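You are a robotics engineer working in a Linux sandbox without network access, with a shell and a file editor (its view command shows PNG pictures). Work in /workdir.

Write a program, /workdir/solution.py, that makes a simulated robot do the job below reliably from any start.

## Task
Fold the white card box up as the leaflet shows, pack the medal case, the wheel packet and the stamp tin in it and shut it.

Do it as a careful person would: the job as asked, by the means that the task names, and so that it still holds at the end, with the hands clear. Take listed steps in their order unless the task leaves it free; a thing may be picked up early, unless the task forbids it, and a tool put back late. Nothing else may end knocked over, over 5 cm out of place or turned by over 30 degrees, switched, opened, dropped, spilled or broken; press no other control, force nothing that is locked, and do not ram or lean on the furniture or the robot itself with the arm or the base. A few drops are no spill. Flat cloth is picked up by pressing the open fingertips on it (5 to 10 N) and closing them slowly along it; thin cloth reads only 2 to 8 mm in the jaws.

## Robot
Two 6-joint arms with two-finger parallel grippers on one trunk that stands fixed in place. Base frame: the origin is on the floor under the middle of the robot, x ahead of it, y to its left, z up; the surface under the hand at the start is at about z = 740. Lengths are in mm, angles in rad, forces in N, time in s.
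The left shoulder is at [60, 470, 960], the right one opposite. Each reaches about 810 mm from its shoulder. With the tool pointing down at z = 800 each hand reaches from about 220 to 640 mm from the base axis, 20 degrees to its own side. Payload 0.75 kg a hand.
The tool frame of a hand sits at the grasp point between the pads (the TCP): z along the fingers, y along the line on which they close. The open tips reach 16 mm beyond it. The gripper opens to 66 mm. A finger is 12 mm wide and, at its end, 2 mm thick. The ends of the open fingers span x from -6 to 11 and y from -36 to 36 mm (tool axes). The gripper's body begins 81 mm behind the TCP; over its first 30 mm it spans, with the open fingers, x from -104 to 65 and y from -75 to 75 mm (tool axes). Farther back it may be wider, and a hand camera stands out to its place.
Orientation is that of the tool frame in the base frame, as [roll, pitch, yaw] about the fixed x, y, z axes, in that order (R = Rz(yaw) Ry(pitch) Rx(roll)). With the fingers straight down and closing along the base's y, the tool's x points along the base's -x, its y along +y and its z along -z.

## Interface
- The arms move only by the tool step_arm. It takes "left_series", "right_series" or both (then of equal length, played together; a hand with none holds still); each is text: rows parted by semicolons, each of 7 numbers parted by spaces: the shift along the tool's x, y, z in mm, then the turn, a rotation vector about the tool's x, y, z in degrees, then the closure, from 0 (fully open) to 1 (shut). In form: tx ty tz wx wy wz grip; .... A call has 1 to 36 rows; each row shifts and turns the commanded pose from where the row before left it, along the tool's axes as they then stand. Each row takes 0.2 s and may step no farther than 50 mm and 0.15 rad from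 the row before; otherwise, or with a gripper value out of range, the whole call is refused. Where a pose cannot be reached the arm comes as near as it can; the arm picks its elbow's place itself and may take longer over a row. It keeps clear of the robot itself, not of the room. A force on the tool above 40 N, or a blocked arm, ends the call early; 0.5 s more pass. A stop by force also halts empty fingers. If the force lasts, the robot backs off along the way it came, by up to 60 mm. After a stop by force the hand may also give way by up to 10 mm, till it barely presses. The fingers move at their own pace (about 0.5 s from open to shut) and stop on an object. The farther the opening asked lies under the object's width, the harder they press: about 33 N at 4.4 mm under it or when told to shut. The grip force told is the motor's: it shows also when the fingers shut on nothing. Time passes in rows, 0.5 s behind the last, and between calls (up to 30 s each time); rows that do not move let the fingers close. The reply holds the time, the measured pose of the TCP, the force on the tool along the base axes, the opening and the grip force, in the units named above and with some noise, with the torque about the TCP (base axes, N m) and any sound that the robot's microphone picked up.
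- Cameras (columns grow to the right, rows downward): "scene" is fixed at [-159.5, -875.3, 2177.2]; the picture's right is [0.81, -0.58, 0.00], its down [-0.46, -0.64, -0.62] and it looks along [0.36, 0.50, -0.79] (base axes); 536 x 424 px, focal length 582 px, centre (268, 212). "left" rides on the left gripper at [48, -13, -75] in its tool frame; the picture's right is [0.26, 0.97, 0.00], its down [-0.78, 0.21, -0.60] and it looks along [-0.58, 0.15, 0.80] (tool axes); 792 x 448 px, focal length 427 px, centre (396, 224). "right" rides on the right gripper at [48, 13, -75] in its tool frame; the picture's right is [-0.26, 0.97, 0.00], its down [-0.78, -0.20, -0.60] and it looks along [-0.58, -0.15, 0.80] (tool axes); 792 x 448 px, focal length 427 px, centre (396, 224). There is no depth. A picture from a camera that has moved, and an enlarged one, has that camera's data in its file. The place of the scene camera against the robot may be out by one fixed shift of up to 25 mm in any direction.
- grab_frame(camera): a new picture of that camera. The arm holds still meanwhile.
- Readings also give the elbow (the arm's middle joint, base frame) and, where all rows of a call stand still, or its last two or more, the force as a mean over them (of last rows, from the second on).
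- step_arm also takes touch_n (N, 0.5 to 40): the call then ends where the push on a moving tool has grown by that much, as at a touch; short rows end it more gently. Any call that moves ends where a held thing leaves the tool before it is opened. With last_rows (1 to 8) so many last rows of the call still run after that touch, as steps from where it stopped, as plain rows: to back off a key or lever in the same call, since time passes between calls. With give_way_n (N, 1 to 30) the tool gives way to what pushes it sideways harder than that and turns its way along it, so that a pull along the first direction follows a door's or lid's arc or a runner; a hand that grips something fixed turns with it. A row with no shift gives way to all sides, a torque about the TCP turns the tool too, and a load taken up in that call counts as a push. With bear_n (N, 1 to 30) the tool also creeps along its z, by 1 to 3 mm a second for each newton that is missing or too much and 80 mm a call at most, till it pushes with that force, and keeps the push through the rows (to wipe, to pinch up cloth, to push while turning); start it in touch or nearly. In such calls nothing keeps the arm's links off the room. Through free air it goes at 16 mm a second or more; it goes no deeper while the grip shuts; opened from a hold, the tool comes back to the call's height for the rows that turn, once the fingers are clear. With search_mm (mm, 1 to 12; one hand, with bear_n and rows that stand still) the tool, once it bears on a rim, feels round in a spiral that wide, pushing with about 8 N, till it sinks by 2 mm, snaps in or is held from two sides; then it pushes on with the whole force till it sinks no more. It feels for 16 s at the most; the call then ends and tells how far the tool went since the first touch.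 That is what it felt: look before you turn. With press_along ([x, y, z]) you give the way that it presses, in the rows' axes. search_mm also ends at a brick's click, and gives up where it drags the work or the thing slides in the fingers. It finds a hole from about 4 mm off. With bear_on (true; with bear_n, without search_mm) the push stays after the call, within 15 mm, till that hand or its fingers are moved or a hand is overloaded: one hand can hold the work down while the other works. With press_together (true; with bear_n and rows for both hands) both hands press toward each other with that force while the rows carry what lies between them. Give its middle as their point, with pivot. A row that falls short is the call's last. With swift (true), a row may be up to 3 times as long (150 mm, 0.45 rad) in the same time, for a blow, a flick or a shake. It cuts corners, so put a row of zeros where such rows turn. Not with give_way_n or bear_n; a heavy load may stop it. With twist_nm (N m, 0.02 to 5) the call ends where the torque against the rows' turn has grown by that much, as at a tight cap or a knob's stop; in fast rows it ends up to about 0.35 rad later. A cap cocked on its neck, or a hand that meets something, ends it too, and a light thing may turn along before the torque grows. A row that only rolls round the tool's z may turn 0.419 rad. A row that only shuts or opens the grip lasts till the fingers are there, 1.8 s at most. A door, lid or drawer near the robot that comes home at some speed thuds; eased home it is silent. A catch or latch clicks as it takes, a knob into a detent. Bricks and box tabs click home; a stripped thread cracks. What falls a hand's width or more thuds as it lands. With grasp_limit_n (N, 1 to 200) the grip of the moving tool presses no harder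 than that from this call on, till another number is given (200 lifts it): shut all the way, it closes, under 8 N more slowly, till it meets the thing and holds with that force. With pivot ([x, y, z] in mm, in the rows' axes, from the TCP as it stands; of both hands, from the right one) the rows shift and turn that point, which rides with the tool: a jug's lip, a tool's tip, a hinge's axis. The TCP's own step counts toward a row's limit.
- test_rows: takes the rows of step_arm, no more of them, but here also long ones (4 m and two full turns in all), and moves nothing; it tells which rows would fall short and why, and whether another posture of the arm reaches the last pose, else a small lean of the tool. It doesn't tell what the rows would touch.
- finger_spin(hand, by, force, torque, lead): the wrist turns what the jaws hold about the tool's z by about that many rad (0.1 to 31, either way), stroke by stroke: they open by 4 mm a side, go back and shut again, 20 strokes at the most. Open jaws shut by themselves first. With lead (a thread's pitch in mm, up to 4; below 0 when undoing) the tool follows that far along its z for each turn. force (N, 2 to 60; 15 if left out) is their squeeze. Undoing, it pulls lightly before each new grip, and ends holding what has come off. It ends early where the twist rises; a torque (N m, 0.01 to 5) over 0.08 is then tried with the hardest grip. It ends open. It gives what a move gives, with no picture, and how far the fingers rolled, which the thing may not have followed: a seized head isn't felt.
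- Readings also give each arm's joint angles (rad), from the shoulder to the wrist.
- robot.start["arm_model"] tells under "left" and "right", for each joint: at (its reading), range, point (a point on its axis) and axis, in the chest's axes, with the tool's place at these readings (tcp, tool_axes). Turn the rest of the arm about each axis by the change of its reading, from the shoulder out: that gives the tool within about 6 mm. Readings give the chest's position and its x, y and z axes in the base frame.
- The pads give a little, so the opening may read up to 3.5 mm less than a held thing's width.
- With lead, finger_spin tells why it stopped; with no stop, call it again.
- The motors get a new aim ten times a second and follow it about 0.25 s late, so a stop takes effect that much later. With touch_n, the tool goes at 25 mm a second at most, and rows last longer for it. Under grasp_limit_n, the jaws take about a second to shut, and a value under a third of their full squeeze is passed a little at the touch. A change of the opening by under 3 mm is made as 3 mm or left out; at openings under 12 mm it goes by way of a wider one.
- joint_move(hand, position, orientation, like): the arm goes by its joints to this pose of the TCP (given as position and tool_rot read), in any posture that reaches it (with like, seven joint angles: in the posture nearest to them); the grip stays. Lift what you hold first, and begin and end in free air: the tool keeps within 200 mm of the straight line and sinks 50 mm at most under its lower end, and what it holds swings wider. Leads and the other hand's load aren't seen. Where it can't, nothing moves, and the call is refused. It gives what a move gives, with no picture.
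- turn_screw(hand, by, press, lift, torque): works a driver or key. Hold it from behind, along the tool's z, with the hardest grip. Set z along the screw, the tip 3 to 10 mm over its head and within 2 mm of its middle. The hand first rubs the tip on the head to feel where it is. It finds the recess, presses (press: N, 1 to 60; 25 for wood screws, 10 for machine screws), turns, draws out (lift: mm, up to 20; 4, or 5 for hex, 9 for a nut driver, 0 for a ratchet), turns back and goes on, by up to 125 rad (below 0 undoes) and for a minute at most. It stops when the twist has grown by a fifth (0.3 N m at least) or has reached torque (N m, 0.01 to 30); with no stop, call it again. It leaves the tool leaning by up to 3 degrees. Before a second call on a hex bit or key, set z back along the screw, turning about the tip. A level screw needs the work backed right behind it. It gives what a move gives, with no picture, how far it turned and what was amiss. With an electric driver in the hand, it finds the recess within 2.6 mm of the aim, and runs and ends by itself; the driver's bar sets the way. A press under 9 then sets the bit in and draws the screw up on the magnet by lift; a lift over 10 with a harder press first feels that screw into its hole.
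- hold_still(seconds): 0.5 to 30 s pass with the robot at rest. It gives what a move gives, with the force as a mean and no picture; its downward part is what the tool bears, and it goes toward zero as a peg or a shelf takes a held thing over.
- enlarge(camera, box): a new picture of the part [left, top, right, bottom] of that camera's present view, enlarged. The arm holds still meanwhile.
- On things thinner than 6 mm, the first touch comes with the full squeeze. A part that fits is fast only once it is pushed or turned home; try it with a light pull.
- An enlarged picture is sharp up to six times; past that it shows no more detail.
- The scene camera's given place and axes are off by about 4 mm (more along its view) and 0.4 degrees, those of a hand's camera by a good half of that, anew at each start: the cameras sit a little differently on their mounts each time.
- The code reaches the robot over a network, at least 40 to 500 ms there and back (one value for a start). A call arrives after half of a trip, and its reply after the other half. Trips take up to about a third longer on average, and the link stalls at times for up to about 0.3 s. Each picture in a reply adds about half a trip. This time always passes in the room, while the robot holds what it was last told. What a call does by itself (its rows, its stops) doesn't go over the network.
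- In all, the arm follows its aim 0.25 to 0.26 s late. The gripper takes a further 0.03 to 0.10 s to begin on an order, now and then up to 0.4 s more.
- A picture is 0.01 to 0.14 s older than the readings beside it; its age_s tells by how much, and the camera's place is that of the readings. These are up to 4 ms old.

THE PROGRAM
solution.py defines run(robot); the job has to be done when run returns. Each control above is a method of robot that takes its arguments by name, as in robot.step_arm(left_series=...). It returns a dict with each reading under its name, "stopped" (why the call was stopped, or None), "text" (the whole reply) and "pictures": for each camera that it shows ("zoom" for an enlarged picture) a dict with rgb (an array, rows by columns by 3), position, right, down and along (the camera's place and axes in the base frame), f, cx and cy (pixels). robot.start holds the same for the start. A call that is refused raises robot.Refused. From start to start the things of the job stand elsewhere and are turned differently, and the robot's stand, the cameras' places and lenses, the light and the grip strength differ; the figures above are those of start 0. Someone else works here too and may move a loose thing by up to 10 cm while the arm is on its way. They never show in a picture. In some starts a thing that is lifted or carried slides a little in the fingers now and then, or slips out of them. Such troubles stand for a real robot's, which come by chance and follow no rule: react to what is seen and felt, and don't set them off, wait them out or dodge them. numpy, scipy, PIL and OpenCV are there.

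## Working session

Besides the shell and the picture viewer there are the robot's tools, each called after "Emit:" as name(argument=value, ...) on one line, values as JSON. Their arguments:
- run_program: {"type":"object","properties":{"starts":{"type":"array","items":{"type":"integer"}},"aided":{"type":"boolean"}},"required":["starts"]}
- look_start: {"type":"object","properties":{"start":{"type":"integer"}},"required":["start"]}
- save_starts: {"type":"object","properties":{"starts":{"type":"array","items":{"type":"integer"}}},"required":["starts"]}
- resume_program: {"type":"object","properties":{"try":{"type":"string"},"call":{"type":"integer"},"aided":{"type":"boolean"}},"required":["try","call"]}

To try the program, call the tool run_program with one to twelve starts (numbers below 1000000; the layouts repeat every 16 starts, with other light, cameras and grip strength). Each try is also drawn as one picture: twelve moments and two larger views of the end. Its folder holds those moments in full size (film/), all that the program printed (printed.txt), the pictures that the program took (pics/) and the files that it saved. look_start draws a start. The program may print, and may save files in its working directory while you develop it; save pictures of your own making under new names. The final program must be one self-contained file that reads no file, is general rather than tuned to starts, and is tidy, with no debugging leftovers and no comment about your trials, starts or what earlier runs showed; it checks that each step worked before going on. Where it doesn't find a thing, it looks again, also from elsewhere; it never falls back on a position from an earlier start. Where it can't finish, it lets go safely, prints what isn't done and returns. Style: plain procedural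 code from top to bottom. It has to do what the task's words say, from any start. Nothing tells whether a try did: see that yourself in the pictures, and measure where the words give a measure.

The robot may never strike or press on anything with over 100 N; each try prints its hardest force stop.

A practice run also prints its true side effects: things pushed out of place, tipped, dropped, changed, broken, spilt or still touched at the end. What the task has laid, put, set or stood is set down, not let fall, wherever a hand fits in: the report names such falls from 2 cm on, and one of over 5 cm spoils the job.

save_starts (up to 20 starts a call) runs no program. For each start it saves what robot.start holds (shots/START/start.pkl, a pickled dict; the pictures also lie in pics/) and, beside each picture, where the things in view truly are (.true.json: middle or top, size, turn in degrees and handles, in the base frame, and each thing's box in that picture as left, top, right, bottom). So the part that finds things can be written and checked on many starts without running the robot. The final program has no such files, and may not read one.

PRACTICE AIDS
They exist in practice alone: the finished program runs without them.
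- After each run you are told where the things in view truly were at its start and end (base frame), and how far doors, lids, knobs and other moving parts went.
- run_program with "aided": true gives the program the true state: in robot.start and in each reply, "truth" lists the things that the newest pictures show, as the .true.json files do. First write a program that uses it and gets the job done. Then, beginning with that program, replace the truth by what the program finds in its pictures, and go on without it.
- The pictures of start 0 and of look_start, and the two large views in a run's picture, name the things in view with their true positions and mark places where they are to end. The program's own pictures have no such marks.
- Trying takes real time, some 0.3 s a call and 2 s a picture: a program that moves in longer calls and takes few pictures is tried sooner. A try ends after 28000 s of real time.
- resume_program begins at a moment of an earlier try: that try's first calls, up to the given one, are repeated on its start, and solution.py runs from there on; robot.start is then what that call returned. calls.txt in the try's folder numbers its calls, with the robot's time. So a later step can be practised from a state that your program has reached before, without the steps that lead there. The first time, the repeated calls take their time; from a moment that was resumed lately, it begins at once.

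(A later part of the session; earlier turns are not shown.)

Emit:
resume_program(try="009_start15", call=52, aided=true)

```text
start 15: the program ran to its end; ended at 181 s after 28 calls; force stops 0; side effects: sale box is still touched; picture: runs/013_start15/film.png
truly, at the start (base frame, mm): white card box middle [417.0, 15.0, 741.0], turned 21.0 degrees; medal case middle [570.0, -329.0, 750.0], turned -107.0 degrees; white card box inside top [416.0, 17.0, 743.0], turned 21.0 degrees; wheel packet middle [283.0, 394.0, 750.0], turned -119.0 degrees; stamp tin middle [459.0, -278.0, 749.0], turned -36.0 degrees; white card box back wall middle [379.0, 114.0, 741.0], turned to -0.0 degrees (shut 90.0, open 0.0); white card box left back ear middle [276.0, 73.0, 741.0], turned to 0.0 degrees (shut 90.0, open 0.0); white card box left front ear middle [353.0, -125.0, 741.0], turned to -0.0 degrees (shut 90.0, open 0.0); white card box lid middle [342.0, 207.0, 741.0], turned to 0.0 degrees (shut 90.0, open 0.0); white card box left lid wing middle [248.0, 174.0, 741.0], turned to 0.0 degrees (shut 90.0, open 0.0); white card box left side middle [314.0, -25.0, 741.0], turned to 0.0 degrees (shut 90.0, open 0.0); white card box front wall middle [455.0, -83.0, 741.0], turned to -0.0 degrees (shut 90.0, open 0.0); white card box right back ear middle [482.0, 153.0, 741.0], turned to 0.0 degrees (shut 90.0, open 0.0); white card box wall top middle [465.0, -109.0, 741.0], turned to -0.0 degrees (shut 90.0, open 0.0); white card box inner wall middle [475.0, -134.0, 741.0], turned to 0.0 degrees (shut 90.0, open 0.0); white card box right lid wing middle [435.0, 247.0, 741.0], turned to 0.0 degrees (shut 90.0, open 0.0)
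truly, at the end (base frame, mm): white card box middle [421.0, 25.0, 741.0], turned 14.0 degrees; medal case middle [570.0, -329.0, 750.0], turned -107.0 degrees; white card box inside top [421.0, 26.0, 743.0], turned 14.0 degrees; wheel packet middle [283.0, 394.0, 750.0], turned -119.0 degrees; stamp tin middle [459.0, -278.0, 749.0], turned -36.0 degrees; white card box inner wall middle [461.0, -130.0, 742.0], turned to -0.0 degrees (shut 90.0, open 0.0); white card box back wall middle [395.0, 127.0, 741.0], turned to 0.0 degrees (shut 90.0, open 0.0); white card box wall top middle [454.0, -104.0, 742.0], turned to -0.0 degrees (shut 90.0, open 0.0); white card box front wall middle [447.0, -78.0, 742.0], turned to 0.0 degrees (shut 90.0, open 0.0); white card box right side middle [528.0, 52.0, 742.0], turned to 0.0 degrees (shut 90.0, open 0.0); white card box right back ear middle [502.0, 154.0, 742.0], turned to 0.0 degrees (shut 90.0, open 0.0); white card box left side middle [314.0, -3.0, 742.0], turned to 0.0 degrees (shut 90.0, open 0.0); white card box left back ear middle [288.0, 99.0, 742.0], turned to 0.0 degrees (shut 90.0, open 0.0); white card box right front ear middle [555.0, -52.0, 742.0], turned to 0.0 degrees (shut 90.0, open 0.0); white card box lid middle [370.0, 225.0, 741.0], turned to -0.0 degrees (shut 90.0, open 0.0); white card box left front ear middle [341.0, -107.0, 742.0], turned to 0.0 degrees (shut 90.0, open 0.0)
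truly, parts that move: white card box back wall turns from 90 (shut) to 0 (open) degrees: -0 at the start, -0 to -0 on the way, 0 at the end; white card box left back ear turns from 90 (shut) to 0 (open) degrees: 0 at the start, 0 to 0 on the way, 0 at the end; white card box left front ear turns from 90 (shut) to 0 (open) degrees: -0 at the start, -0 to -0 on the way, 0 at the end; white card box lid turns from 90 (shut) to 0 (open) degrees: 0 at the start, 0 to 0 on the way, -0 at the end; white card box left lid wing turns from 90 (shut) to 0 (open) degrees: 0 at the start, 0 to 0 on the way, 0 at the end; white card box left side turns from 90 (shut) to 0 (open) degrees: 0 at the start, 0 to 0 on the way, 0 at the end; white card box front wall turns from 90 (shut) to 0 (open) degrees: -0 at the start, -0 to -0 on the way, 0 at the end; white card box right back ear turns from 90 (shut) to 0 (open) degrees: 0 at the start, 0 to 0 on the way, 0 at the end
  0.69  1.9   1.22  0.99 -0.89]
[0.41 0.69 1.9  1.22 0.99 2.25]
[above] t=139 r tip [-108.3 -134.7   88.5] err [-0.3  0.   2.6] F [-8. -1.  3.] op 66| box [420, 12, 741] 21 tilt 0 
[down] t=142 r tip [-107.4 -134.8   26.7] err [ 0.5 -0.1  3.7] F [-13.  -5.  14.] op 65| box [420, 12, 741] 21 tilt 0 
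[press -142] t=145 r tip [-103.  -133.1   26.9] err [  4.7 -11.4   3. ] F [-7. -6.  8.] op 65| box [420, 12, 741] 21 tilt 0 
[press -138] t=146 r tip [-100.8 -131.3   27.1] err [  6.8 -13.6   3.1] F [-8. -8. 11.] op 66| box [420, 12, 741] 21 tilt 0 
[press -134] t=147 r tip [ -99.5 -129.2   27. ] err [  8.  -15.5   3. ] F [-7. -8. 11.] op 66| box [420, 12, 741] 21 tilt 0 
[press -130] t=149 r tip [ -98.6 -125.4   27.2] err [  8.8 -15.7   3.2] F [ -7. -10.  10.] op 66| box [420, 12, 741] 21 tilt 0 
[press -126] t=150 r tip [ -97.9 -122.5   27.1] err [  9.5 -16.8   3.1] F [ -7. -10.  11.] op 66| box [420, 12, 741] 21 tilt 0 
[press -120] t=151 r tip [ -99.3 -110.7   27.1] err [  8.3 -10.9   3.2] F [-5. -6.  7.] op 66| box [418, 13, 741] 18 tilt 0 
[press -110] t=153 r tip [ -98.1 -105.2   27.3] err [  9.4 -15.4   3.3] F [-7. -9.  9.] op 66| box [419, 16, 741] 16 tilt 0 
[press -100] t=156 r tip [-97.9 -95.9  27.1] err [  9.6 -16.1   3.2] F [-9. -8. 11.] op 66| box [421, 23, 741] 14 tilt 0 
[off] t=158 box [421, 24, 741] 14 tilt 0 
[down] t=164 r tip [   1.6 -186.8   26.2] err [ 1.5 -2.2  3.3] F [-12.  -1.  11.] op 65| box [421, 24, 741] 14 tilt 0 
[press -186] t=167 r tip [   4.4 -184.9   26.9] err [  3.9 -19.2   2.9] F [ 4. -7.  4.] op 66| box [421, 23, 741] 14 tilt 0 
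[press -182] t=169 r tip [   4.8 -179.    26.9] err [  4.3 -17.3   2.9] F [ 4. -3. -1.] op 66| box [421, 23, 741] 14 tilt 0 
[press -178] t=170 r tip [  -0.  -158.5   26.9] err [-0.1 -0.8  2.9] F [ 3. -0. -1.] op 66| box [421, 23, 741] 14 tilt 0 
[press -174] t=171 r tip [  -0.2 -154.2   26.9] err [-0.2 -0.5  2.9] F [ 3.  0. -1.] op 66| box [421, 23, 741] 14 tilt 0 
[press -170] t=172 r tip [  -0.  -153.3   27.1] err [-0.1 -3.6  3.1] F [-1. -1.  0.] op 66| box [421, 23, 741] 14 tilt 0 
[press -160] t=174 r tip [   3.1 -153.3   26.9] err [  2.8 -13.6   2.9] F [-3. -4.  2.] op 66| box [421, 23, 741] 14 tilt 0 
[press -150] t=176 r tip [   7.3 -153.1   27.1] err [  6.8 -23.4   3.1] F [-7. -7.  3.] op 66| box [421, 23, 741] 14 tilt 0 
[press -140] t=178 r tip [  12.2 -152.2   26.8] err [ 11.3 -32.4   2.9] F [ -7. -10.   6.] op 66| box [421, 25, 741] 14 tilt 0 
[off] t=181 box [421, 25, 741] 14 tilt 0
```

```bash
cd /workdir/dev; cat >> dbg.py <<'P'
LOG=[]
_play=play
def play(paths,**o):
    s=_play(paths,**o); r=state['reply']
    if not s:
        for h in paths:
            q=read_joints(h); LOG.append((h,q,inverse(h,*state['command'][h],like=q,strict=False),vec(*r[h+'_ft_force']),vec(*r[h+'_ft_torque'])))
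    return s
def savelog(): pickle.dump(LOG,open('log.pkl','wb'))
P
cat > x4.py <<'P'
def run(robot):
    load(robot)
    X=vec(1,0,0); Y=vec(0,1,0)
    def pin(phi,z,op,x=-72):
        Q=rot_y(np.radians(phi))
        return padpose((x,0,z),Q@-UP,Q@X,op,1)
    for sg in(1,-1): print(inverse('right',*at((-100,0,0),-UP,sg*X)[:2]))
    go('right',pin(-3,60,66)); say('above','right')
    move('right',pin(-3,10,66)); move('right',pin(-3,-3,66),step=2); say('down','right')
    move('right',pin(-3,-3,58),pin(-3,-3,58),step=2); say('close','right'); print(state['reply']['right_finger_force'])
    for phi,op in((0,58),(3,58),(6,55),(10,55),(15,52),(20,52),(25,49)):
        move('right',pin(phi,-3,op),step=2); say('phi %d'%phi,'right'); print(state['reply']['right_finger_force'])
    snap(80,(-100,0,0))
    move('right',pin(25,-3,66),pin(25,-3,66)); say('open','right')
    move('right',pin(25,30,66)); say('up','right'); savelog()
P
./mk.sh x4.py 009 cal; python3 dry.py v | head -5
```

```text
[1.03 0.84 1.29 0.   1.01 2.25]
[ 1.03  0.84  1.29 -0.    1.01 -0.89]

  File "/workdir/solution.py", line 614, in run
    go('right',pin(-3,60,66)); say('above','right')resume 009_start15 ['52', '126.4', 's', 'step_arm'] 126.4
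```

Emit:
resume_program(try="009_start15", call=52, aided=true)

```text
start 15: the program crashed; ended at 147 s after 10 calls; force stops 0; side effects: sale box is still touched; picture: runs/014_start15/film.png
truly, at the start (base frame, mm): white card box middle [417.0, 15.0, 741.0], turned 21.0 degrees; medal case middle [570.0, -329.0, 750.0], turned -107.0 degrees; white card box inside top [416.0, 17.0, 743.0], turned 21.0 degrees; wheel packet middle [283.0, 394.0, 750.0], turned -119.0 degrees; stamp tin middle [459.0, -278.0, 749.0], turned -36.0 degrees; white card box back wall middle [379.0, 114.0, 741.0], turned to -0.0 degrees (shut 90.0, open 0.0); white card box left back ear middle [276.0, 73.0, 741.0], turned to 0.0 degrees (shut 90.0, open 0.0); white card box left front ear middle [353.0, -125.0, 741.0], turned to -0.0 degrees (shut 90.0, open 0.0); white card box lid middle [342.0, 207.0, 741.0], turned to 0.0 degrees (shut 90.0, open 0.0); white card box left lid wing middle [248.0, 174.0, 741.0], turned to 0.0 degrees (shut 90.0, open 0.0); white card box left side middle [314.0, -25.0, 741.0], turned to 0.0 degrees (shut 90.0, open 0.0); white card box front wall middle [455.0, -83.0, 741.0], turned to -0.0 degrees (shut 90.0, open 0.0); white card box right back ear middle [482.0, 153.0, 741.0], turned to 0.0 degrees (shut 90.0, open 0.0); white card box wall top middle [465.0, -109.0, 741.0], turned to -0.0 degrees (shut 90.0, open 0.0); white card box inner wall middle [475.0, -134.0, 741.0], turned to 0.0 degrees (shut 90.0, open 0.0); white card box right lid wing middle [435.0, 247.0, 741.0], turned to 0.0 degrees (shut 90.0, open 0.0)
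truly, at the end (base frame, mm): white card box middle [420.0, 18.0, 741.0], turned 21.0 degrees; medal case middle [570.0, -329.0, 750.0], turned -107.0 degrees; wheel packet middle [283.0, 394.0, 750.0], turned -119.0 degrees; stamp tin middle [459.0, -278.0, 749.0], turned -36.0 degrees; white card box left side middle [316.0, -21.0, 742.0], turned to 0.7 degrees (shut 90.0, open 0.0); white card box left back ear middle [280.0, 78.0, 742.0], turned to 0.0 degrees (shut 90.0, open 0.0); white card box left front ear middle [354.0, -122.0, 742.0], turned to 0.0 degrees (shut 90.0, open 0.0); white card box back wall middle [383.0, 117.0, 742.0], turned to 0.0 degrees (shut 90.0, open 0.0); white card box front wall middle [457.0, -81.0, 742.0], turned to 0.0 degrees (shut 90.0, open 0.0); white card box wall top middle [467.0, -107.0, 742.0], turned to -0.0 degrees (shut 90.0, open 0.0); white card box inner wall middle [476.0, -132.0, 742.0], turned to -0.0 degrees (shut 90.0, open 0.0); white card box right side middle [524.0, 57.0, 742.0], turned to 0.0 degrees (shut 90.0, open 0.0); white card box left lid wing middle [253.0, 179.0, 742.0], turned to 0.0 degrees (shut 90.0, open 0.0); white card box lid middle [348.0, 211.0, 742.0], turned to -0.0 degrees (shut 90.0, open 0.0); white card box right back ear middle [487.0, 155.0, 742.0], turned to 0.0 degrees (shut 90.0, open 0.0); white card box right front ear middle [561.0, -44.0, 742.0], turned to 0.0 degrees (shut 90.0, open 0.0)
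truly, parts that move: white card box back wall turns from 90 (shut) to 0 (open) degrees: -0 at the start, -0 to -0 on the way, 0 at the end; white card box left back ear turns from 90 (shut) to 0 (open) degrees: 0 at the start, 0 to 0 on the way, 0 at the end; white card box left front ear turns from 90 (shut) to 0 (open) degrees: -0 at the start, -0 to -0 on the way, 0 at the end; white card box lid turns from 90 (shut) to 0 (open) degrees: 0 at the start, 0 to 0 on the way, -0 at the end; white card box left lid wing turns from 90 (shut) to 0 (open) degrees: 0 at the start, 0 to 0 on the way, 0 at the end; white card box left side turns from 90 (shut) to 0 (open) degrees: 0 at the start, 0 to 0.7 on the way, 0.7 at the end; white card box front wall turns from 90 (shut) to 0 (open) degrees: -0 at the start, -0 to -0 on the way, 0 at the end; white card box right back ear turns from 90 (shut) to 0 (open) degrees: 0 at the start, 0 to 0 on the way, 0 at the end
[1.03 0.84 1.29 0.   1.01 2.25]
[ 1.03  0.84  1.29 -0.    1.01 -0.89]
[above] t=131 r tip [-104.9   -0.7   60.2] err [-0.  -0.8  1.9] F [-8. -8.  2.] op 66| box [417, 15, 741] 21 tilt 0 
[down] t=136 r tip [-105.5   -1.     1.6] err [-0.6 -1.   6.3] F [-10. -10.  15.] op 66| box [417, 15, 741] 21 tilt 0 
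[close] t=137 r tip [-105.     1.1    0.6] err [-4.   1.1  5.1] F [-17. -14.  16.] op 60| box [417, 16, 741] 21 tilt 0 
4.1
[phi 0] t=138 r tip [-100.7    3.4    2. ] err [0.2 3.3 5. ] F [-9. -7.  8.] op 58| box [420, 18, 741] 21 tilt 0 
0.1
[phi 3] t=140 r tip [-100.3    3.5    3.7] err [0.6 3.4 5.2] F [-6. -4.  8.] op 58| box [421, 18, 741] 21 tilt 0 
0.0
[phi 6] t=141 r tip [-98.7   3.4   5.1] err [0.6 3.3 5.2] F [-12. -10.   8.] op 54| box [420, 18, 741] 21 tilt 0 
0.1
[phi 10] t=143 r tip [-98.2   3.7   6.9] err [0.8 3.5 5.2] F [-10.  -8.   8.] op 55| box [420, 18, 741] 21 tilt 0 
0.0
[phi 15] t=145 r tip [-96.8   3.7   8.8] err [0.1 3.6 5.1] F [-12.  -9.   7.] op 51| box [420, 18, 741] 21 tilt 0 
0.0
[phi 20] t=146 r tip [-96.1   3.5  10.9] err [0.1 3.3 5.1] F [-13.  -8.   7.] op 52| box [420, 18, 741] 21 tilt 0 
0.0
Traceback (most recent call last):
  File "solution.py", line 618, in run
    move('right',pin(phi,-3,op),step=2); say('phi %d'%phi,'right'); print(state['reply']['right_finger_force'])
    ~~~~^^^^^^^^^^^^^^^^^^^^^^^^^^^^^^^
  File "solution.py", line 463, in move
    return play({hand: straight_path(hand, poses, step)}, **options)
                       ~~~~~~~~~~~~~^^^^^^^^^^^^^^^^^^^
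  File "solution.py", line 442, in straight_path
    raise Trouble('the %s hand cannot reach %s' % (hand, np.round(p1)))
<run_path>.Trouble: the right hand cannot reach [336. -21. 762.]
```

```bash
cd /workdir/dev; cat > x4.py <<'P'
def run(robot):
    load(robot)
    X=vec(1,0,0); Y=vec(0,1,0)
    def pin(phi,z,op,x=-72):
        Q=rot_y(np.radians(phi))
        return padpose((x,0,z),Q@-UP,-Q@X,op,-1)
    def shut(pose): return pose[0],pose[1],0
    go('right',pin(-2,60,66)); say('above','right')
    move('right',pin(-2,10,66)); move('right',pin(-2,-5,66),step=2); say('down','right')
    state['opening']['right']=0
    move('right',*[shut(pin(-2,-5,62))]*5,grasp_limit_n=8); say('close','right'); print(state['reply']['right_finger_force'])
    for phi,op in((6,62),(14,61),(22,60)):
        move('right',shut(pin(phi,-5,op)),step=3); say('phi %d'%phi,'right'); print(state['reply']['right_finger_force'])
    snap(80,(-100,0,0))
    move('right',pin(22,-3,66),pin(22,-3,66)); say('open','right')
    move('right',pin(22,30,66)); say('up','right'); savelog()
P
./mk.sh x4.py 009 cal; python3 dry.py
```

```text
  File "/workdir/solution.py", line 614, in run
    go('right',pin(-2,60,66)); say('above','right')
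    ~~^^^^^^^^^^^^^^^^^^^^^^^
  File "/workdir/solution.py", line 587, in go
    return play({hand:swing_path(hand,q,pose[2])},**o)
  File "/workdir/solution.py", line 603, in play
    q=read_joints(h); LOG.append((h,q,inverse(h,*state['command'][h],like=q,strict=False),vec(*r[h+'_ft_force']),vec(*r[h+'_ft_torque'])))
                                                                                                                      ~^^^^^^^^^^^^^^^^
KeyError: 'right_ft_torque'
resume 009_start15 ['52', '126.4', 's', 'step_arm'] 126.4
```

Emit:
resume_program(try="009_start15", call=52, aided=true)

```text
start 15: the program ran to its end; ended at 147 s after 10 calls; force stops 0; side effects: none; picture: runs/015_start15/film.png
truly, at the start (base frame, mm): white card box middle [417.0, 15.0, 741.0], turned 21.0 degrees; medal case middle [570.0, -329.0, 750.0], turned -107.0 degrees; white card box inside top [416.0, 17.0, 743.0], turned 21.0 degrees; wheel packet middle [283.0, 394.0, 750.0], turned -119.0 degrees; stamp tin middle [459.0, -278.0, 749.0], turned -36.0 degrees; white card box back wall middle [379.0, 114.0, 741.0], turned to -0.0 degrees (shut 90.0, open 0.0); white card box left back ear middle [276.0, 73.0, 741.0], turned to 0.0 degrees (shut 90.0, open 0.0); white card box left front ear middle [353.0, -125.0, 741.0], turned to -0.0 degrees (shut 90.0, open 0.0); white card box lid middle [342.0, 207.0, 741.0], turned to 0.0 degrees (shut 90.0, open 0.0); white card box left lid wing middle [248.0, 174.0, 741.0], turned to 0.0 degrees (shut 90.0, open 0.0); white card box left side middle [314.0, -25.0, 741.0], turned to 0.0 degrees (shut 90.0, open 0.0); white card box front wall middle [455.0, -83.0, 741.0], turned to -0.0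 degrees (shut 90.0, open 0.0); white card box right back ear middle [482.0, 153.0, 741.0], turned to 0.0 degrees (shut 90.0, open 0.0); white card box wall top middle [465.0, -109.0, 741.0], turned to -0.0 degrees (shut 90.0, open 0.0); white card box inner wall middle [475.0, -134.0, 741.0], turned to 0.0 degrees (shut 90.0, open 0.0); white card box right lid wing middle [435.0, 247.0, 741.0], turned to 0.0 degrees (shut 90.0, open 0.0)
truly, at the end (base frame, mm): white card box middle [425.0, 22.0, 742.0], turned 21.0 degrees; medal case middle [570.0, -329.0, 750.0], turned -107.0 degrees; wheel packet middle [283.0, 394.0, 750.0], turned -119.0 degrees; stamp tin middle [459.0, -278.0, 749.0], turned -36.0 degrees; white card box left side middle [321.0, -17.0, 742.0], turned to 0.2 degrees (shut 90.0, open 0.0); white card box left front ear middle [359.0, -117.0, 742.0], turned to 0.0 degrees (shut 90.0, open 0.0); white card box left back ear middle [284.0, 82.0, 742.0], turned to 0.0 degrees (shut 90.0, open 0.0); white card box front wall middle [462.0, -77.0, 742.0], turned to 0.0 degrees (shut 90.0, open 0.0); white card box back wall middle [387.0, 121.0, 742.0], turned to -0.0 degrees (shut 90.0, open 0.0); white card box wall top middle [472.0, -102.0, 742.0], turned to -0.0 degrees (shut 90.0, open 0.0); white card box inner wall middle [481.0, -128.0, 742.0], turned to -0.0 degrees (shut 90.0, open 0.0); white card box left lid wing middle [257.0, 183.0, 742.0], turned to 0.0 degrees (shut 90.0, open 0.0); white card box right side middle [528.0, 61.0, 742.0], turned to 0.0 degrees (shut 90.0, open 0.0); white card box lid middle [352.0, 215.0, 741.0], turned to 0.0 degrees (shut 90.0, open 0.0); white card box right front ear middle [566.0, -39.0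, 742.0], turned to 0.0 degrees (shut 90.0, open 0.0); white card box right back ear middle [491.0, 160.0, 742.0], turned to 0.0 degrees (shut 90.0, open 0.0)
truly, parts that move: white card box back wall turns from 90 (shut) to 0 (open) degrees: -0 at the start, -0 to -0 on the way, -0 at the end; white card box left back ear turns from 90 (shut) to 0 (open) degrees: 0 at the start, 0 to 0 on the way, 0 at the end; white card box left front ear turns from 90 (shut) to 0 (open) degrees: -0 at the start, -0 to -0 on the way, 0 at the end; white card box lid turns from 90 (shut) to 0 (open) degrees: 0 at the start, 0 to 0 on the way, 0 at the end; white card box left lid wing turns from 90 (shut) to 0 (open) degrees: 0 at the start, 0 to 0 on the way, 0 at the end; white card box left side turns from 90 (shut) to 0 (open) degrees: 0 at the start, 0 to 9.6 on the way, 0.2 at the end; white card box front wall turns from 90 (shut) to 0 (open) degrees: -0 at the start, -0 to -0 on the way, 0 at the end; white card box right back ear turns from 90 (shut) to 0 (open) degrees: 0 at the start, 0 to 0 on the way, 0 at the end
[above] t=131 r tip [-104.9   -0.2   60.1] err [ 0.  -0.3  1.3] F [-8. -7.  2.] op 66| box [417, 15, 741] 21 tilt 0 
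[down] t=136 r tip [-103.4    0.8    1.1] err [1.5 0.7 7.2] F [-10.  -9.  14.] op 65| box [418, 16, 741] 21 tilt 0 
[close] t=138 r tip [-99.8   2.9   0.8] err [3.  2.8 6.9] F [-8. -5. 11.] op 57| box [421, 19, 741] 21 tilt 0 
6.3
[phi 6] t=139 r tip [-99.5   2.9   4.9] err [3.2 2.7 6.6] F [-11.  -8.  11.] op 57| box [421, 19, 741] 21 tilt 0 side-=10
5.2
[phi 14] t=141 r tip [-97.    2.3   7.2] err [4.4 2.  4.9] F [-2. -2.  5.] op 40| box [418, 16, 741] 20 tilt 0 
0.6
[phi 22] t=144 r tip [-99.    0.4   6.1] err [ 0.8  0.4 -0.1] F [-8. -4.  2.] op 0| box [413, 13, 742] 20 tilt 0 
7.5
[open] t=145 r tip [-103.5    4.3   14.7] err [-1.   4.2  5.4] F [14. 12.  2.] op 65| box [425, 23, 741] 21 tilt 0 
[up] t=147 r tip [-103.7    2.2   39.7] err [-1.   2.2 -2.7] F [ 3.  3. -5.] op 66| box [425, 22, 742] 21 tilt 0
```

```bash
cd /workdir/dev; sed -i "s/h+'_ft_force':np.zeros(3),/h+'_ft_force':np.zeros(3),h+'_ft_torque':np.zeros(3),/" dry.py; sed -i "s/s+='%s tip %s err %s F %s op %.0f| '%(h\[0\],/s+='%s tip %s err %s F %s op %.0f sq %.0f| '%(h[0],/; s/r\[h+'_opening'\])$/r[h+'_opening'],r[h+'_finger_force'])/" dbg.py
cat > x4.py <<'P'
def run(robot):
    load(robot)
    X=vec(1,0,0); Y=vec(0,1,0); h='left'
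    def pin(phi,z,op,x=-72):
        Q=rot_y(np.radians(phi))
        return padpose((x,20,z),Q@-UP,Q@X,op,1)
    def shut(pose): return pose[0],pose[1],0
    go(h,pin(-2,60,66)); say('above',h)
    move(h,pin(-2,10,66)); move(h,pin(-2,-7,66),step=2); say('down',h)
    state['opening'][h]=0
    move(h,*[shut(pin(-2,-7,62))]*5,grasp_limit_n=10); say('close',h)
    op=state['reply'][h+'_opening']
    move(h,*[shut(pin(phi,-7,op)) for phi in(3,8,13,18,23)],step=7); say('phi',h)
    still(); say('0.5',h); still(3); say('3',h)
    snap(80,(-100,0,0))
    state['opening'][h]=66
    move(h,pin(23,-5,66),pin(23,-5,66)); say('open',h)
    move(h,pin(23,30,66)); say('up',h); savelog()
P
./mk.sh x4.py 009 cal; python3 dry.py
```

```text
dry ok 20.1resume 009_start15 ['52', '126.4', 's', 'step_arm'] 126.4
```

Emit:
resume_program(try="009_start15", call=52, aided=true)

```text
start 15: the program ran to its end; ended at 148 s after 10 calls; force stops 0; side effects: none; picture: runs/016_start15/film.png
truly, at the start (base frame, mm): white card box middle [417.0, 15.0, 741.0], turned 21.0 degrees; medal case middle [570.0, -329.0, 750.0], turned -107.0 degrees; white card box inside top [416.0, 17.0, 743.0], turned 21.0 degrees; wheel packet middle [283.0, 394.0, 750.0], turned -119.0 degrees; stamp tin middle [459.0, -278.0, 749.0], turned -36.0 degrees; white card box back wall middle [379.0, 114.0, 741.0], turned to -0.0 degrees (shut 90.0, open 0.0); white card box left back ear middle [276.0, 73.0, 741.0], turned to 0.0 degrees (shut 90.0, open 0.0); white card box left front ear middle [353.0, -125.0, 741.0], turned to -0.0 degrees (shut 90.0, open 0.0); white card box lid middle [342.0, 207.0, 741.0], turned to 0.0 degrees (shut 90.0, open 0.0); white card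 box left lid wing middle [248.0, 174.0, 741.0], turned to 0.0 degrees (shut 90.0, open 0.0); white card box left side middle [314.0, -25.0, 741.0], turned to 0.0 degrees (shut 90.0, open 0.0); white card box front wall middle [455.0, -83.0, 741.0], turned to -0.0 degrees (shut 90.0, open 0.0); white card box right back ear middle [482.0, 153.0, 741.0], turned to 0.0 degrees (shut 90.0, open 0.0); white card box wall top middle [465.0, -109.0, 741.0], turned to -0.0 degrees (shut 90.0, open 0.0); white card box inner wall middle [475.0, -134.0, 741.0], turned to 0.0 degrees (shut 90.0, open 0.0); white card box right lid wing middle [435.0, 247.0, 741.0], turned to 0.0 degrees (shut 90.0, open 0.0)
truly, at the end (base frame, mm): white card box middle [419.0, 12.0, 742.0], turned 21.0 degrees; medal case middle [570.0, -329.0, 750.0], turned -107.0 degrees; wheel packet middle [283.0, 394.0, 750.0], turned -119.0 degrees; stamp tin middle [459.0, -278.0, 749.0], turned -36.0 degrees; white card box left side middle [316.0, -27.0, 742.0], turned to 0.1 degrees (shut 90.0, open 0.0); white card box left back ear middle [279.0, 71.0, 742.0], turned to 0.0 degrees (shut 90.0, open 0.0); white card box back wall middle [382.0, 111.0, 742.0], turned to -0.0 degrees (shut 90.0, open 0.0); white card box left front ear middle [354.0, -128.0, 742.0], turned to 0.0 degrees (shut 90.0, open 0.0); white card box front wall middle [456.0, -87.0, 742.0], turned to 0.1 degrees (shut 90.0, open 0.0); white card box wall top middle [466.0, -113.0, 742.0], turned to -0.0 degrees (shut 90.0, open 0.0); white card box left lid wing middle [251.0, 172.0, 742.0], turned to 0.0 degrees (shut 90.0, open 0.0); white card box lid middle [346.0, 205.0, 741.0], turned to 0.0 degrees (shut 90.0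, open 0.0); white card box inner wall middle [476.0, -138.0, 742.0], turned to -0.0 degrees (shut 90.0, open 0.0); white card box right side middle [523.0, 51.0, 742.0], turned to 0.0 degrees (shut 90.0, open 0.0); white card box right back ear middle [485.0, 149.0, 742.0], turned to 0.0 degrees (shut 90.0, open 0.0); white card box right front ear middle [560.0, -50.0, 742.0], turned to 0.0 degrees (shut 90.0, open 0.0)
truly, parts that move: white card box back wall turns from 90 (shut) to 0 (open) degrees: -0 at the start, -0 to -0 on the way, -0 at the end; white card box left back ear turns from 90 (shut) to 0 (open) degrees: 0 at the start, 0 to 0 on the way, 0 at the end; white card box left front ear turns from 90 (shut) to 0 (open) degrees: -0 at the start, -0 to -0 on the way, 0 at the end; white card box lid turns from 90 (shut) to 0 (open) degrees: 0 at the start, 0 to 0 on the way, 0 at the end; white card box left lid wing turns from 90 (shut) to 0 (open) degrees: 0 at the start, 0 to 0 on the way, 0 at the end; white card box left side turns from 90 (shut) to 0 (open) degrees: 0 at the start, 0 to 0.1 on the way, 0.1 at the end; white card box front wall turns from 90 (shut) to 0 (open) degrees: -0 at the start, -0 to 0.1 on the way, 0.1 at the end; white card box right back ear turns from 90 (shut) to 0 (open) degrees: 0 at the start, 0 to 0 on the way, 0 at the end
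[above] t=132 l tip [-105.6   17.1   58.7] err [-0.6 -2.9 -0.1] F [-2. 10.  1.] op 66 sq 0| box [417, 15, 741] 21 tilt 0 
[down] t=136 l tip [-104.6   18.     2.3] err [ 0.4 -1.8 10.4] F [-2. 14. 18.] op 66 sq 0| box [418, 14, 741] 21 tilt 0 
[close] t=138 l tip [-102.4   15.8    2.2] err [ 0.4 -4.  10.3] F [-4. 15. 15.] op 61 sq 8| box [419, 12, 741] 21 tilt 0 
[phi] t=140 l tip [-94.3  15.6  13. ] err [ 5.9 -4.   8.1] F [-2. 11. 10.] op 47 sq 0| box [419, 11, 741] 21 tilt 0 
[0.5] t=141 l tip [-92.7  16.9   9.9] err [ 7.5 -2.8  4.9] F [2. 1. 6.] op 28 sq 0| box [413, 10, 741] 21 tilt 0 
[3] t=145 l tip [-97.7  18.    6.2] err [ 2.6 -1.8  1.2] F [-1.  2.  3.] op 1 sq 0| box [410, 8, 742] 21 tilt 0 
[open] t=146 l tip [-115.8   15.    17.2] err [-13.2  -5.    9.2] F [  0. -11.   4.] op 65 sq 0| box [416, 8, 741] 21 tilt 0 
[up] t=148 l tip [-102.5   20.8   37.8] err [-0.1  0.5 -5.1] F [ 1. -4. -6.] op 66 sq 0| box [419, 12, 742] 21 tilt 0
```

```bash
cd /workdir/dev; cat > x4.py <<'P'
def run(robot):
    load(robot)
    X=vec(1,0,0); Y=vec(0,1,0)
    hold=lambda y,z: at((0,45+y,z),lean(20,-90),-X,66)
    go('left',hold(0,60)); 
    move('left',hold(0,12)); move('left',hold(0,-4),step=3); say('hold','left')
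    for tilt in(55,):
        zr=lean(tilt,90); sg=1
        pad=lambda x,y,z,op=66: padpose((x,y,z),zr,sg*UP,op,-sg)
        go('right',pad(0,-195,60))
        move('right',pad(0,-195,12)); move('right',pad(0,-195,-4),step=3); say('down','right')
        for y in(-5,-10,-15,-20,-25,-30,-35,-40,-50): move('left',hold(y,-4),step=2); say('drag %d'%y,'left','right')
        snap(60,(0,-180,0))
        for z in(0,4,8,14,20): move('right',pad(0,-195,z),step=2); say('lift %d'%z,'right')
    savelog()
P
./mk.sh x4.py 009 cal; python3 dry.py
```

```text
dry ok 30.30000000000001resume 009_start15 ['52', '126.4', 's', 'step_arm'] 126.4
```

Emit:
resume_program(try="009_start15", call=52, aided=true)

```text
start 15: the program ran to its end; ended at 162 s after 21 calls; force stops 0; side effects: sale box is still touched; picture: runs/017_start15/film.png
truly, at the start (base frame, mm): white card box middle [417.0, 15.0, 741.0], turned 21.0 degrees; medal case middle [570.0, -329.0, 750.0], turned -107.0 degrees; white card box inside top [416.0, 17.0, 743.0], turned 21.0 degrees; wheel packet middle [283.0, 394.0, 750.0], turned -119.0 degrees; stamp tin middle [459.0, -278.0, 749.0], turned -36.0 degrees; white card box back wall middle [379.0, 114.0, 741.0], turned to -0.0 degrees (shut 90.0, open 0.0); white card box left back ear middle [276.0, 73.0, 741.0], turned to 0.0 degrees (shut 90.0, open 0.0); white card box left front ear middle [353.0, -125.0, 741.0], turned to -0.0 degrees (shut 90.0, open 0.0); white card box lid middle [342.0, 207.0, 741.0], turned to 0.0 degrees (shut 90.0, open 0.0); white card box left lid wing middle [248.0, 174.0, 741.0], turned to 0.0 degrees (shut 90.0, open 0.0); white card box left side middle [314.0, -25.0, 741.0], turned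 to 0.0 degrees (shut 90.0, open 0.0); white card box front wall middle [455.0, -83.0, 741.0], turned to -0.0 degrees (shut 90.0, open 0.0); white card box right back ear middle [482.0, 153.0, 741.0], turned to 0.0 degrees (shut 90.0, open 0.0); white card box wall top middle [465.0, -109.0, 741.0], turned to -0.0 degrees (shut 90.0, open 0.0); white card box inner wall middle [475.0, -134.0, 741.0], turned to 0.0 degrees (shut 90.0, open 0.0); white card box right lid wing middle [435.0, 247.0, 741.0], turned to 0.0 degrees (shut 90.0, open 0.0)
truly, at the end (base frame, mm): white card box middle [428.0, 1.0, 741.0], turned 21.0 degrees; medal case middle [570.0, -329.0, 750.0], turned -107.0 degrees; white card box inside top [428.0, 2.0, 743.0], turned 21.0 degrees; wheel packet middle [283.0, 394.0, 750.0], turned -119.0 degrees; stamp tin middle [459.0, -278.0, 749.0], turned -36.0 degrees; white card box inner wall middle [487.0, -148.0, 742.0], turned to -0.0 degrees (shut 90.0, open 0.0); white card box wall top middle [477.0, -123.0, 742.0], turned to -0.0 degrees (shut 90.0, open 0.0); white card box front wall middle [467.0, -98.0, 742.0], turned to 0.2 degrees (shut 90.0, open 0.0); white card box back wall middle [390.0, 99.0, 741.0], turned to 0.0 degrees (shut 90.0, open 0.0); white card box right side middle [531.0, 41.0, 742.0], turned to 0.0 degrees (shut 90.0, open 0.0); white card box left side middle [325.0, -40.0, 742.0], turned to 0.0 degrees (shut 90.0, open 0.0); white card box left front ear middle [365.0, -140.0, 742.0], turned to 0.0 degrees (shut 90.0, open 0.0); white card box right back ear middle [493.0, 139.0, 742.0], turned to 0.0 degrees (shut 90.0, open 0.0); white card box right front ear middle [571.0, -59.0, 742.0], turned to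 0.0 degrees (shut 90.0, open 0.0); white card box left back ear middle [287.0, 58.0, 742.0], turned to 0.0 degrees (shut 90.0, open 0.0); white card box lid middle [353.0, 192.0, 742.0], turned to -0.0 degrees (shut 90.0, open 0.0)
truly, parts that move: white card box back wall turns from 90 (shut) to 0 (open) degrees: -0 at the start, -0 to -0 on the way, 0 at the end; white card box left back ear turns from 90 (shut) to 0 (open) degrees: 0 at the start, 0 to 0 on the way, 0 at the end; white card box left front ear turns from 90 (shut) to 0 (open) degrees: -0 at the start, -0 to -0 on the way, 0 at the end; white card box lid turns from 90 (shut) to 0 (open) degrees: 0 at the start, 0 to 0 on the way, -0 at the end; white card box left lid wing turns from 90 (shut) to 0 (open) degrees: 0 at the start, 0 to 0 on the way, 0 at the end; white card box left side turns from 90 (shut) to 0 (open) degrees: 0 at the start, 0 to 0 on the way, 0 at the end; white card box front wall turns from 90 (shut) to 0 (open) degrees: -0 at the start, -0 to 0.2 on the way, 0.2 at the end; white card box right back ear turns from 90 (shut) to 0 (open) degrees: 0 at the start, 0 to 0 on the way, 0 at the end
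 0 
[down] t=142 r tip [   0.7 -176.3   27.3] err [ 0.7 -0.3  4.2] F [-16.  -2.  14.] op 65 sq 0| box [420, 11, 741] 21 tilt 0 
[drag -5] t=144 l tip [ 2.4 35.8  4.1] err [ 2.3 -3.9  8. ] F [-5. 11. 11.] op 66 sq 0| r tip [   0.7 -176.3   27.3] err [ 0.7 -0.3  4.2] F [-16.  -3.  13.] op 65 sq 0| box [423, 8, 741] 21 tilt 0 
[drag -10] t=145 l tip [ 3.7 31.5  4.2] err [ 3.7 -3.3  8.2] F [-4. 14. 13.] op 66 sq 0| r tip [   4.4 -177.3   27.8] err [ 4.2 -1.3  4.7] F [-9. -1.  9.] op 65 sq 0| box [426, 4, 741] 21 tilt 0 
[drag -15] t=146 l tip [ 4.9 27.7  4.2] err [ 4.8 -2.1  8.2] F [-5. 14. 13.] op 66 sq 0| r tip [   5.5 -180.4   27.7] err [ 5.2 -4.4  4.6] F [-8. -2. 10.] op 66 sq 0| box [428, 2, 741] 21 tilt 0 
[drag -20] t=148 l tip [ 5.6 22.5  4.4] err [ 5.5 -2.4  8.3] F [-3. 15. 12.] op 66 sq 0| r tip [   5.6 -180.7   27.7] err [ 5.4 -4.6  4.6] F [-8. -2.  9.] op 65 sq 0| box [428, 2, 741] 21 tilt 0 
[drag -25] t=149 l tip [ 6.1 18.4  4.3] err [ 6.  -1.4  8.2] F [-2. 14. 12.] op 66 sq 0| r tip [   5.7 -180.8   27.7] err [ 5.4 -4.8  4.6] F [-9. -1.  9.] op 65 sq 0| box [428, 2, 741] 21 tilt 0 
[drag -30] t=151 l tip [ 6.8 14.1  4.5] err [ 6.8 -0.8  8.4] F [-5. 15. 12.] op 66 sq 0| r tip [   5.8 -181.1   27.7] err [ 5.5 -5.   4.6] F [-8. -1.  9.] op 66 sq 0| box [428, 1, 741] 21 tilt 0 
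[drag -35] t=152 l tip [6.8 9.4 4.2] err [ 6.7 -0.4  8.1] F [-4. 14. 11.] op 66 sq 0| r tip [   5.8 -181.1   27.7] err [ 5.5 -5.   4.6] F [-8. -1.  9.] op 66 sq 0| box [428, 1, 741] 21 tilt 0 
[drag -40] t=154 l tip [7.2 3.6 4.3] err [ 7.1 -1.3  8.3] F [-2. 10. 11.] op 66 sq 0| r tip [   5.6 -181.    27.7] err [ 5.3 -5.   4.6] F [-8. -3.  9.] op 65 sq 0| box [428, 1, 741] 21 tilt 0 
[drag -50] t=155 l tip [ 7.3 -6.5  4.2] err [ 7.1 -1.3  8.1] F [-3. 15. 11.] op 66 sq 0| r tip [   5.7 -181.    27.7] err [ 5.4 -5.   4.6] F [-9. -3. 10.] op 66 sq 0| box [428, 1, 741] 21 tilt 0 
[lift 0] t=157 r tip [   1.6 -181.    27.8] err [ 1.5 -5.   0.7] F [12. -2. -5.] op 66 sq 0| box [428, 1, 741] 21 tilt 0 
[lift 4] t=158 r tip [   0.3 -180.9   28.1] err [ 0.3 -4.8 -2.9] F [13. -1. -8.] op 66 sq 0| box [428, 1, 741] 21 tilt 0 
[lift 8] t=159 r tip [  -0.2 -180.5   30.3] err [-0.2 -4.4 -4.6] F [12. -1. -8.] op 66 sq 0| box [428, 1, 741] 21 tilt 0 
[lift 14] t=161 r tip [  -1.8 -175.5   37.7] err [-1.7  0.7 -3.3] F [13.  1. -8.] op 66 sq 0| box [428, 1, 741] 21 tilt 0 
[lift 20] t=162 r tip [  -1.5 -175.4   43.6] err [-1.3  0.7 -3.4] F [12. -1. -8.] op 66 sq 0| box [428, 1, 741] 21 tilt 0
```

```bash
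cd /workdir/dev; cat > stiff.py <<'P'
import pickle,glob
from L import *
def jac(h,q):
    p,R=forward(h,q); J=np.zeros((6,6))
    for i in range(6):
        d=np.zeros(6); d[i]=1e-5; p1,R1=forward(h,q+d); J[:3,i]=(p1-p)/1e-5/1000; J[3:,i]=rot_vector(R1@R.T)/1e-5
    return J
D=[]
for f in glob.glob('../runs/*/log.pkl'):
    for h,q,qc,F,M in pickle.load(open(f,'rb')):
        D.append(np.r_[np.degrees(q-qc),jac(h,q).T@np.r_[F,M],SIDE[h]])
D=np.array(D); print(len(D))
for i in range(6):
  for s in(1,-1):
    d=D[D[:,12]==s]
    A=np.c_[d[:,i],np.ones(len(d))]; c=np.linalg.lstsq(A,d[:,6+i],rcond=None)[0]
    print(i,s,'Nm/deg %.3f offset %.2f zero at %.2f'%(c[0],c[1],-c[1]/c[0]),'res %.2f'%np.std(A@c-d[:,6+i]),'range',d[:,i].min().round(2),d[:,i].max().round(2))
P
python3 stiff.py
```

```text
36
0 1 Nm/deg 1.005 offset 0.05 zero at -0.05 res 0.42 range -0.77 1.13
0 -1 Nm/deg 3.488 offset -0.11 zero at 0.03 res 1.11 range -0.66 0.23
1 1 Nm/deg 2.044 offset -3.14 zero at 1.53 res 1.37 range -0.73 2.89
1 -1 Nm/deg 1.876 offset -2.51 zero at 1.34 res 1.54 range -0.35 2.38
2 1 Nm/deg 2.431 offset 0.22 zero at -0.09 res 1.51 range -0.38 0.61
2 -1 Nm/deg 3.660 offset -1.53 zero at 0.42 res 1.82 range -0.16 1.27
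3 1 Nm/deg 0.504 offset -0.01 zero at 0.01 res 0.26 range -0.53 0.53
3 -1 Nm/deg 0.856 offset 0.18 zero at -0.21 res 0.31 range -0.58 0.25
4 1 Nm/deg 0.951 offset 1.22 zero at -1.28 res 1.26 range -0.5 0.72
4 -1 Nm/deg 3.715 offset 0.25 zero at -0.07 res 2.16 range -0.51 0.71
5 1 Nm/deg 0.081 offset 0.03 zero at -0.32 res 0.07 range -0.65 1.05
5 -1 Nm/deg 0.102 offset 0.01 zero at -0.15 res 0.04 range -0.26 1.21
```

```bash
cd /workdir/dev; cat >> stiff.py <<'P'
for h,q,qc,F,M in pickle.load(open(glob.glob('../runs/017*/log.pkl')[0],'rb')):
    print(h[0],np.degrees(q-qc),jac(h,q).T@np.r_[F,M],F,M)
P
python3 stiff.py | tail -21
```

```text
5 -1 Nm/deg 0.102 offset 0.01 zero at -0.15 res 0.04 range -0.26 1.21
l [-0.09  0.2   0.57 -0.28  0.44 -0.16] [ 0.5   0.69  3.12 -0.2   1.95 -0.1 ] [-6.8  6.9  1.7] [ 0.19  0.07 -0.11]
l [ 0.01  0.45  0.25 -0.53 -0.2   0.6 ] [ 0.15 -1.53 -0.91  0.02 -0.05 -0.05] [ 0.3 -0.6  3.1] [ 0.19  0.13 -0.07]
l [ 0.05 -0.3   0.22 -0.35  0.42  0.57] [ 0.07 -4.48  0.42 -0.07  1.4  -0.05] [-6.3  7.5 12.7] [ 0.25  0.13 -0.07]
r [-0.11  0.16  1.27 -0.58 -0.25  0.01] [ 1.01 -0.22  2.12 -0.69  2.04 -0.03] [-8.3 -4.3  3.2] [-0.03  0.14  0.23]
r [ 0.    0.57  0.46 -0.41 -0.06  0.5 ] [ 1.69 -0.36  2.26 -0.46  2.13  0.04] [-9.8 -3.2  4.5] [-0.01  0.02 -0.03]
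r [-0.12  0.01  0.63 -0.51  0.59  1.21] [ 1.1  -3.53  2.27 -0.52  3.53  0.15] [-14.4  -7.8  13.5] [-0.37 -0.04 -0.12]
l [-0.14 -0.26  0.45  0.03 -0.11 -0.1 ] [ 0.66 -3.56  1.32  0.26  1.56  0.08] [-8.8  8.4 10.9] [-0.26  0.01  0.05]
l [-0.32 -0.21  0.26  0.05  0.26 -0.06] [-0.32 -4.35  1.52  0.01  1.83  0.05] [-9.  11.5 13.2] [-0.2  -0.03  0.04]
l [-0.49 -0.27  0.36  0.09  0.35 -0.16] [-0.08 -4.13  1.75  0.04  1.97  0.06] [-9.7 11.6 12.9] [-0.18 -0.05  0.06]
l [-0.54 -0.22  0.25  0.03  0.37 -0.26] [-0.96 -3.43  2.06 -0.16  2.04  0.04] [-8.3 12.6 11.6] [-0.14  0.05  0.01]
l [-0.65 -0.27  0.37  0.16  0.4  -0.32] [-1.39 -3.64  1.71 -0.27  1.86  0.03] [-7.3 12.6 11.6] [-0.13 -0.01  0.02]
l [-0.74 -0.35  0.5   0.2   0.35 -0.34] [-0.4  -3.43  2.11 -0.06  2.12  0.02] [-9.5 12.5 11.5] [-0.22 -0.03  0.01]
l [-0.77 -0.36  0.61  0.33  0.28 -0.59] [-0.43 -3.58  1.7  -0.09  1.93 -0.  ] [-8.7 11.7 11.3] [-0.17 -0.06  0.  ]
l [-0.69 -0.23  0.33 -0.02  0.36 -0.02] [-0.92 -3.96  0.38 -0.07  1.41  0.03] [-4.8  8.5 10.8] [ 0.08  0.28 -0.05]
l [-0.68 -0.28  0.53  0.01  0.02 -0.65] [-1.23 -3.41  1.85 -0.13  2.14 -0.03] [-7.9 13.4 11.1] [-0.3   0.2  -0.13]
r [-0.66  1.7  -0.02  0.12 -0.07  0.07] [-2.84  0.06 -2.82  0.63 -2.57  0.03] [12.   2.2 -4.8] [ 0.08  0.01 -0.08]
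r [-0.56  2.04 -0.09 -0.23 -0.22  0.04] [-2.54  1.49 -2.43  0.36 -3.05  0.03] [12.6  3.4 -8.1] [ 0.01 -0.04 -0.1 ]
r [-0.47  2.14  0.   -0.31 -0.43  0.01] [-2.49  1.47 -2.31  0.31 -3.06  0.02] [11.8  3.2 -7.9] [-0.03 -0.16 -0.21]
r [ 0.07  2.    0.07 -0.24 -0.29  0.1 ] [-1.8   1.6  -2.44  0.53 -3.14  0.02] [12.   5.2 -8.3] [ 0.   -0.16 -0.23]
r [ 0.08  2.12 -0.16 -0.33 -0.16  0.29] [-2.37  2.01 -1.88  0.2  -2.99  0.05] [11.1  3.2 -8.4] [ 0.01 -0.14 -0.25]
```

```bash
cd /workdir/dev; python3 - <<'P'
s=open('d_motion.py').read()
s=s.replace('''LAG_FALLING = np.radians([0.08, 1.75, 0.80, 0.13, 0.18, 0.15])
''','''LAG_FALLING = np.radians([0.08, 1.75, 0.80, 0.13, 0.18, 0.15])
STIFFNESS = vec(60, 265, 227, 78, 60, 20) * 1000      # of the joints, in N mm a radian
NO_PUSH = np.zeros(3)
''')
s=s.replace('''def closure(''','''def give(hand, q, push):
    """How far the joints give when the finger tips push with this force."""
    tips = [p + TIP * R[:, 2] for p, R in (forward(hand, q + d) for d in np.vstack([np.zeros(6), 1e-4 * np.eye(6)]))]
    return (np.array(tips[1:]) - tips[0]) / 1e-4 @ push / STIFFNESS


def closure(''')
s=s.replace("""    state['lag'][hand] = np.zeros(6)
""","""    state['lag'][hand] = np.zeros(6)
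    state['push'][hand] = NO_PUSH
""")
s=s.replace("(true joint angles, opening), one","(true joint angles, opening, push), one")
s=s.replace("""                q, opening = path[min(k, len(path) - 1)]
""","""                q, opening, push = path[min(k, len(path) - 1)]
""")
s=s.replace("state['errors'][hand]) - lag)","state['errors'][hand]) - lag + give(hand, q, push))")
s=s.replace("after[hand] = (p, R), aim, lag, opening","after[hand] = dict(command=(p, R), aim=aim, lag=lag, opening=opening, push=push)")
s=s.replace("""            state['command'][hand], state['aim'][hand], state['lag'][hand], state['opening'][hand] = after[hand]
""","""            for key, value in after[hand].items():
                state[key][hand] = value
""")
s=s.replace('''(TCP, axes[, opening]) along straight lines, step mm a row."""
    q, opening = start or (state['aim'][hand], state['opening'][hand])''','''(TCP, axes, opening, push) along straight lines, step mm a row."""
    q, opening, push = start or (state['aim'][hand], state['opening'][hand], state['push'][hand])''')
s=s.replace("""    for pose in poses:
        (p0, R0), p1, R1 = forward(hand, q), pose[0], pose[1]
        opening1 = pose[2] if len(pose) > 2 else opening
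        turn = rot_vector(R0.T @ R1)
        count = max(1, int(np.ceil(max(np.linalg.norm(p1 - p0) / step, np.linalg.norm(turn) / min(0.11, step / 70)))))
""","""    for p1, R1, opening1, push1 in poses:
        p0, R0 = forward(hand, q)
        turn = rot_vector(R0.T @ R1)
        count = int(np.ceil(max(np.linalg.norm(p1 - p0) / step, np.linalg.norm(turn) / min(0.11, step / 70),
                                np.linalg.norm(push1 - push) / 4, 0.5)))
""")
s=s.replace("""opening + s * (opening1 - opening)))
        opening = opening1""","""opening + s * (opening1 - opening), push + s * (push1 - push)))
        opening, push = opening1, push1""")
s=s.replace("q, opening0 = start or (state['aim'][hand], state['opening'][hand])","q, opening0, _ = start or (state['aim'][hand], state['opening'][hand], NO_PUSH)")
s=s.replace("return [(each, opening) for each in qs[1:]]","return [(each, opening, NO_PUSH) for each in qs[1:]]")
s=s.replace("lag={}, opening={},","lag={}, opening={}, push={},")
open('d_motion.py','w').write(s)
s=open('e_box.py').read()
s=s.replace("opening=0.0):","opening=0.0, push=NO_PUSH):").replace("T, opening\n","T, opening, R @ push\n")
open('e_box.py','w').write(s)
s=open('dbg.py').read()
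s=s.replace("def padpose(point,z,y,opening,finger):","def padpose(point,z,y,opening,finger,push=NO_PUSH):").replace("T[:,1],z,y,opening)","T[:,1],z,y,opening,push)")
s=s.replace("state['robot']=robot; state['reply']=robot.start","state['robot']=robot; state['reply']=robot.start; state.setdefault('push',{h:NO_PUSH for h in HANDS})")
open('dbg.py','w').write(s)
P
cat > x4.py <<'P'
def run(robot):
    load(robot)
    X=vec(1,0,0); Y=vec(0,1,0)
    hold=lambda y,z,f=0,fy=0: at((0,45+y,z),lean(20,-90),-X,66,vec(0,fy,-f))
    go('left',hold(0,60)); 
    move('left',hold(0,12)); move('left',hold(0,4),hold(0,4,22),step=3); say('hold','left')
    for tilt in(55,):
        zr=lean(tilt,90); sg=1
        pad=lambda x,y,z,f=0,fy=0: padpose((x,y,z),zr,sg*UP,66,-sg,vec(0,fy,-f))
        go('right',pad(0,-195,60))
        move('right',pad(0,-195,12)); move('right',pad(0,-195,1),pad(0,-195,1,15),step=3); say('down','right')
        for y in(-8,-14,-20,-26,-32,-40): move('left',hold(y,4,22),step=2); say('drag %d'%y,'left','right')
        snap(60,(0,-180,0))
        for z in(2,6,12,20): move('right',pad(0,-195,z,0,6),step=2); say('lift %d'%z,'right')
    savelog()
P
./mk.sh x4.py 009 cal; python3 dry.py
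```

```text
dry ok 28.300000000000008resume 009_start15 ['52', '126.4', 's', 'step_arm'] 126.4
```

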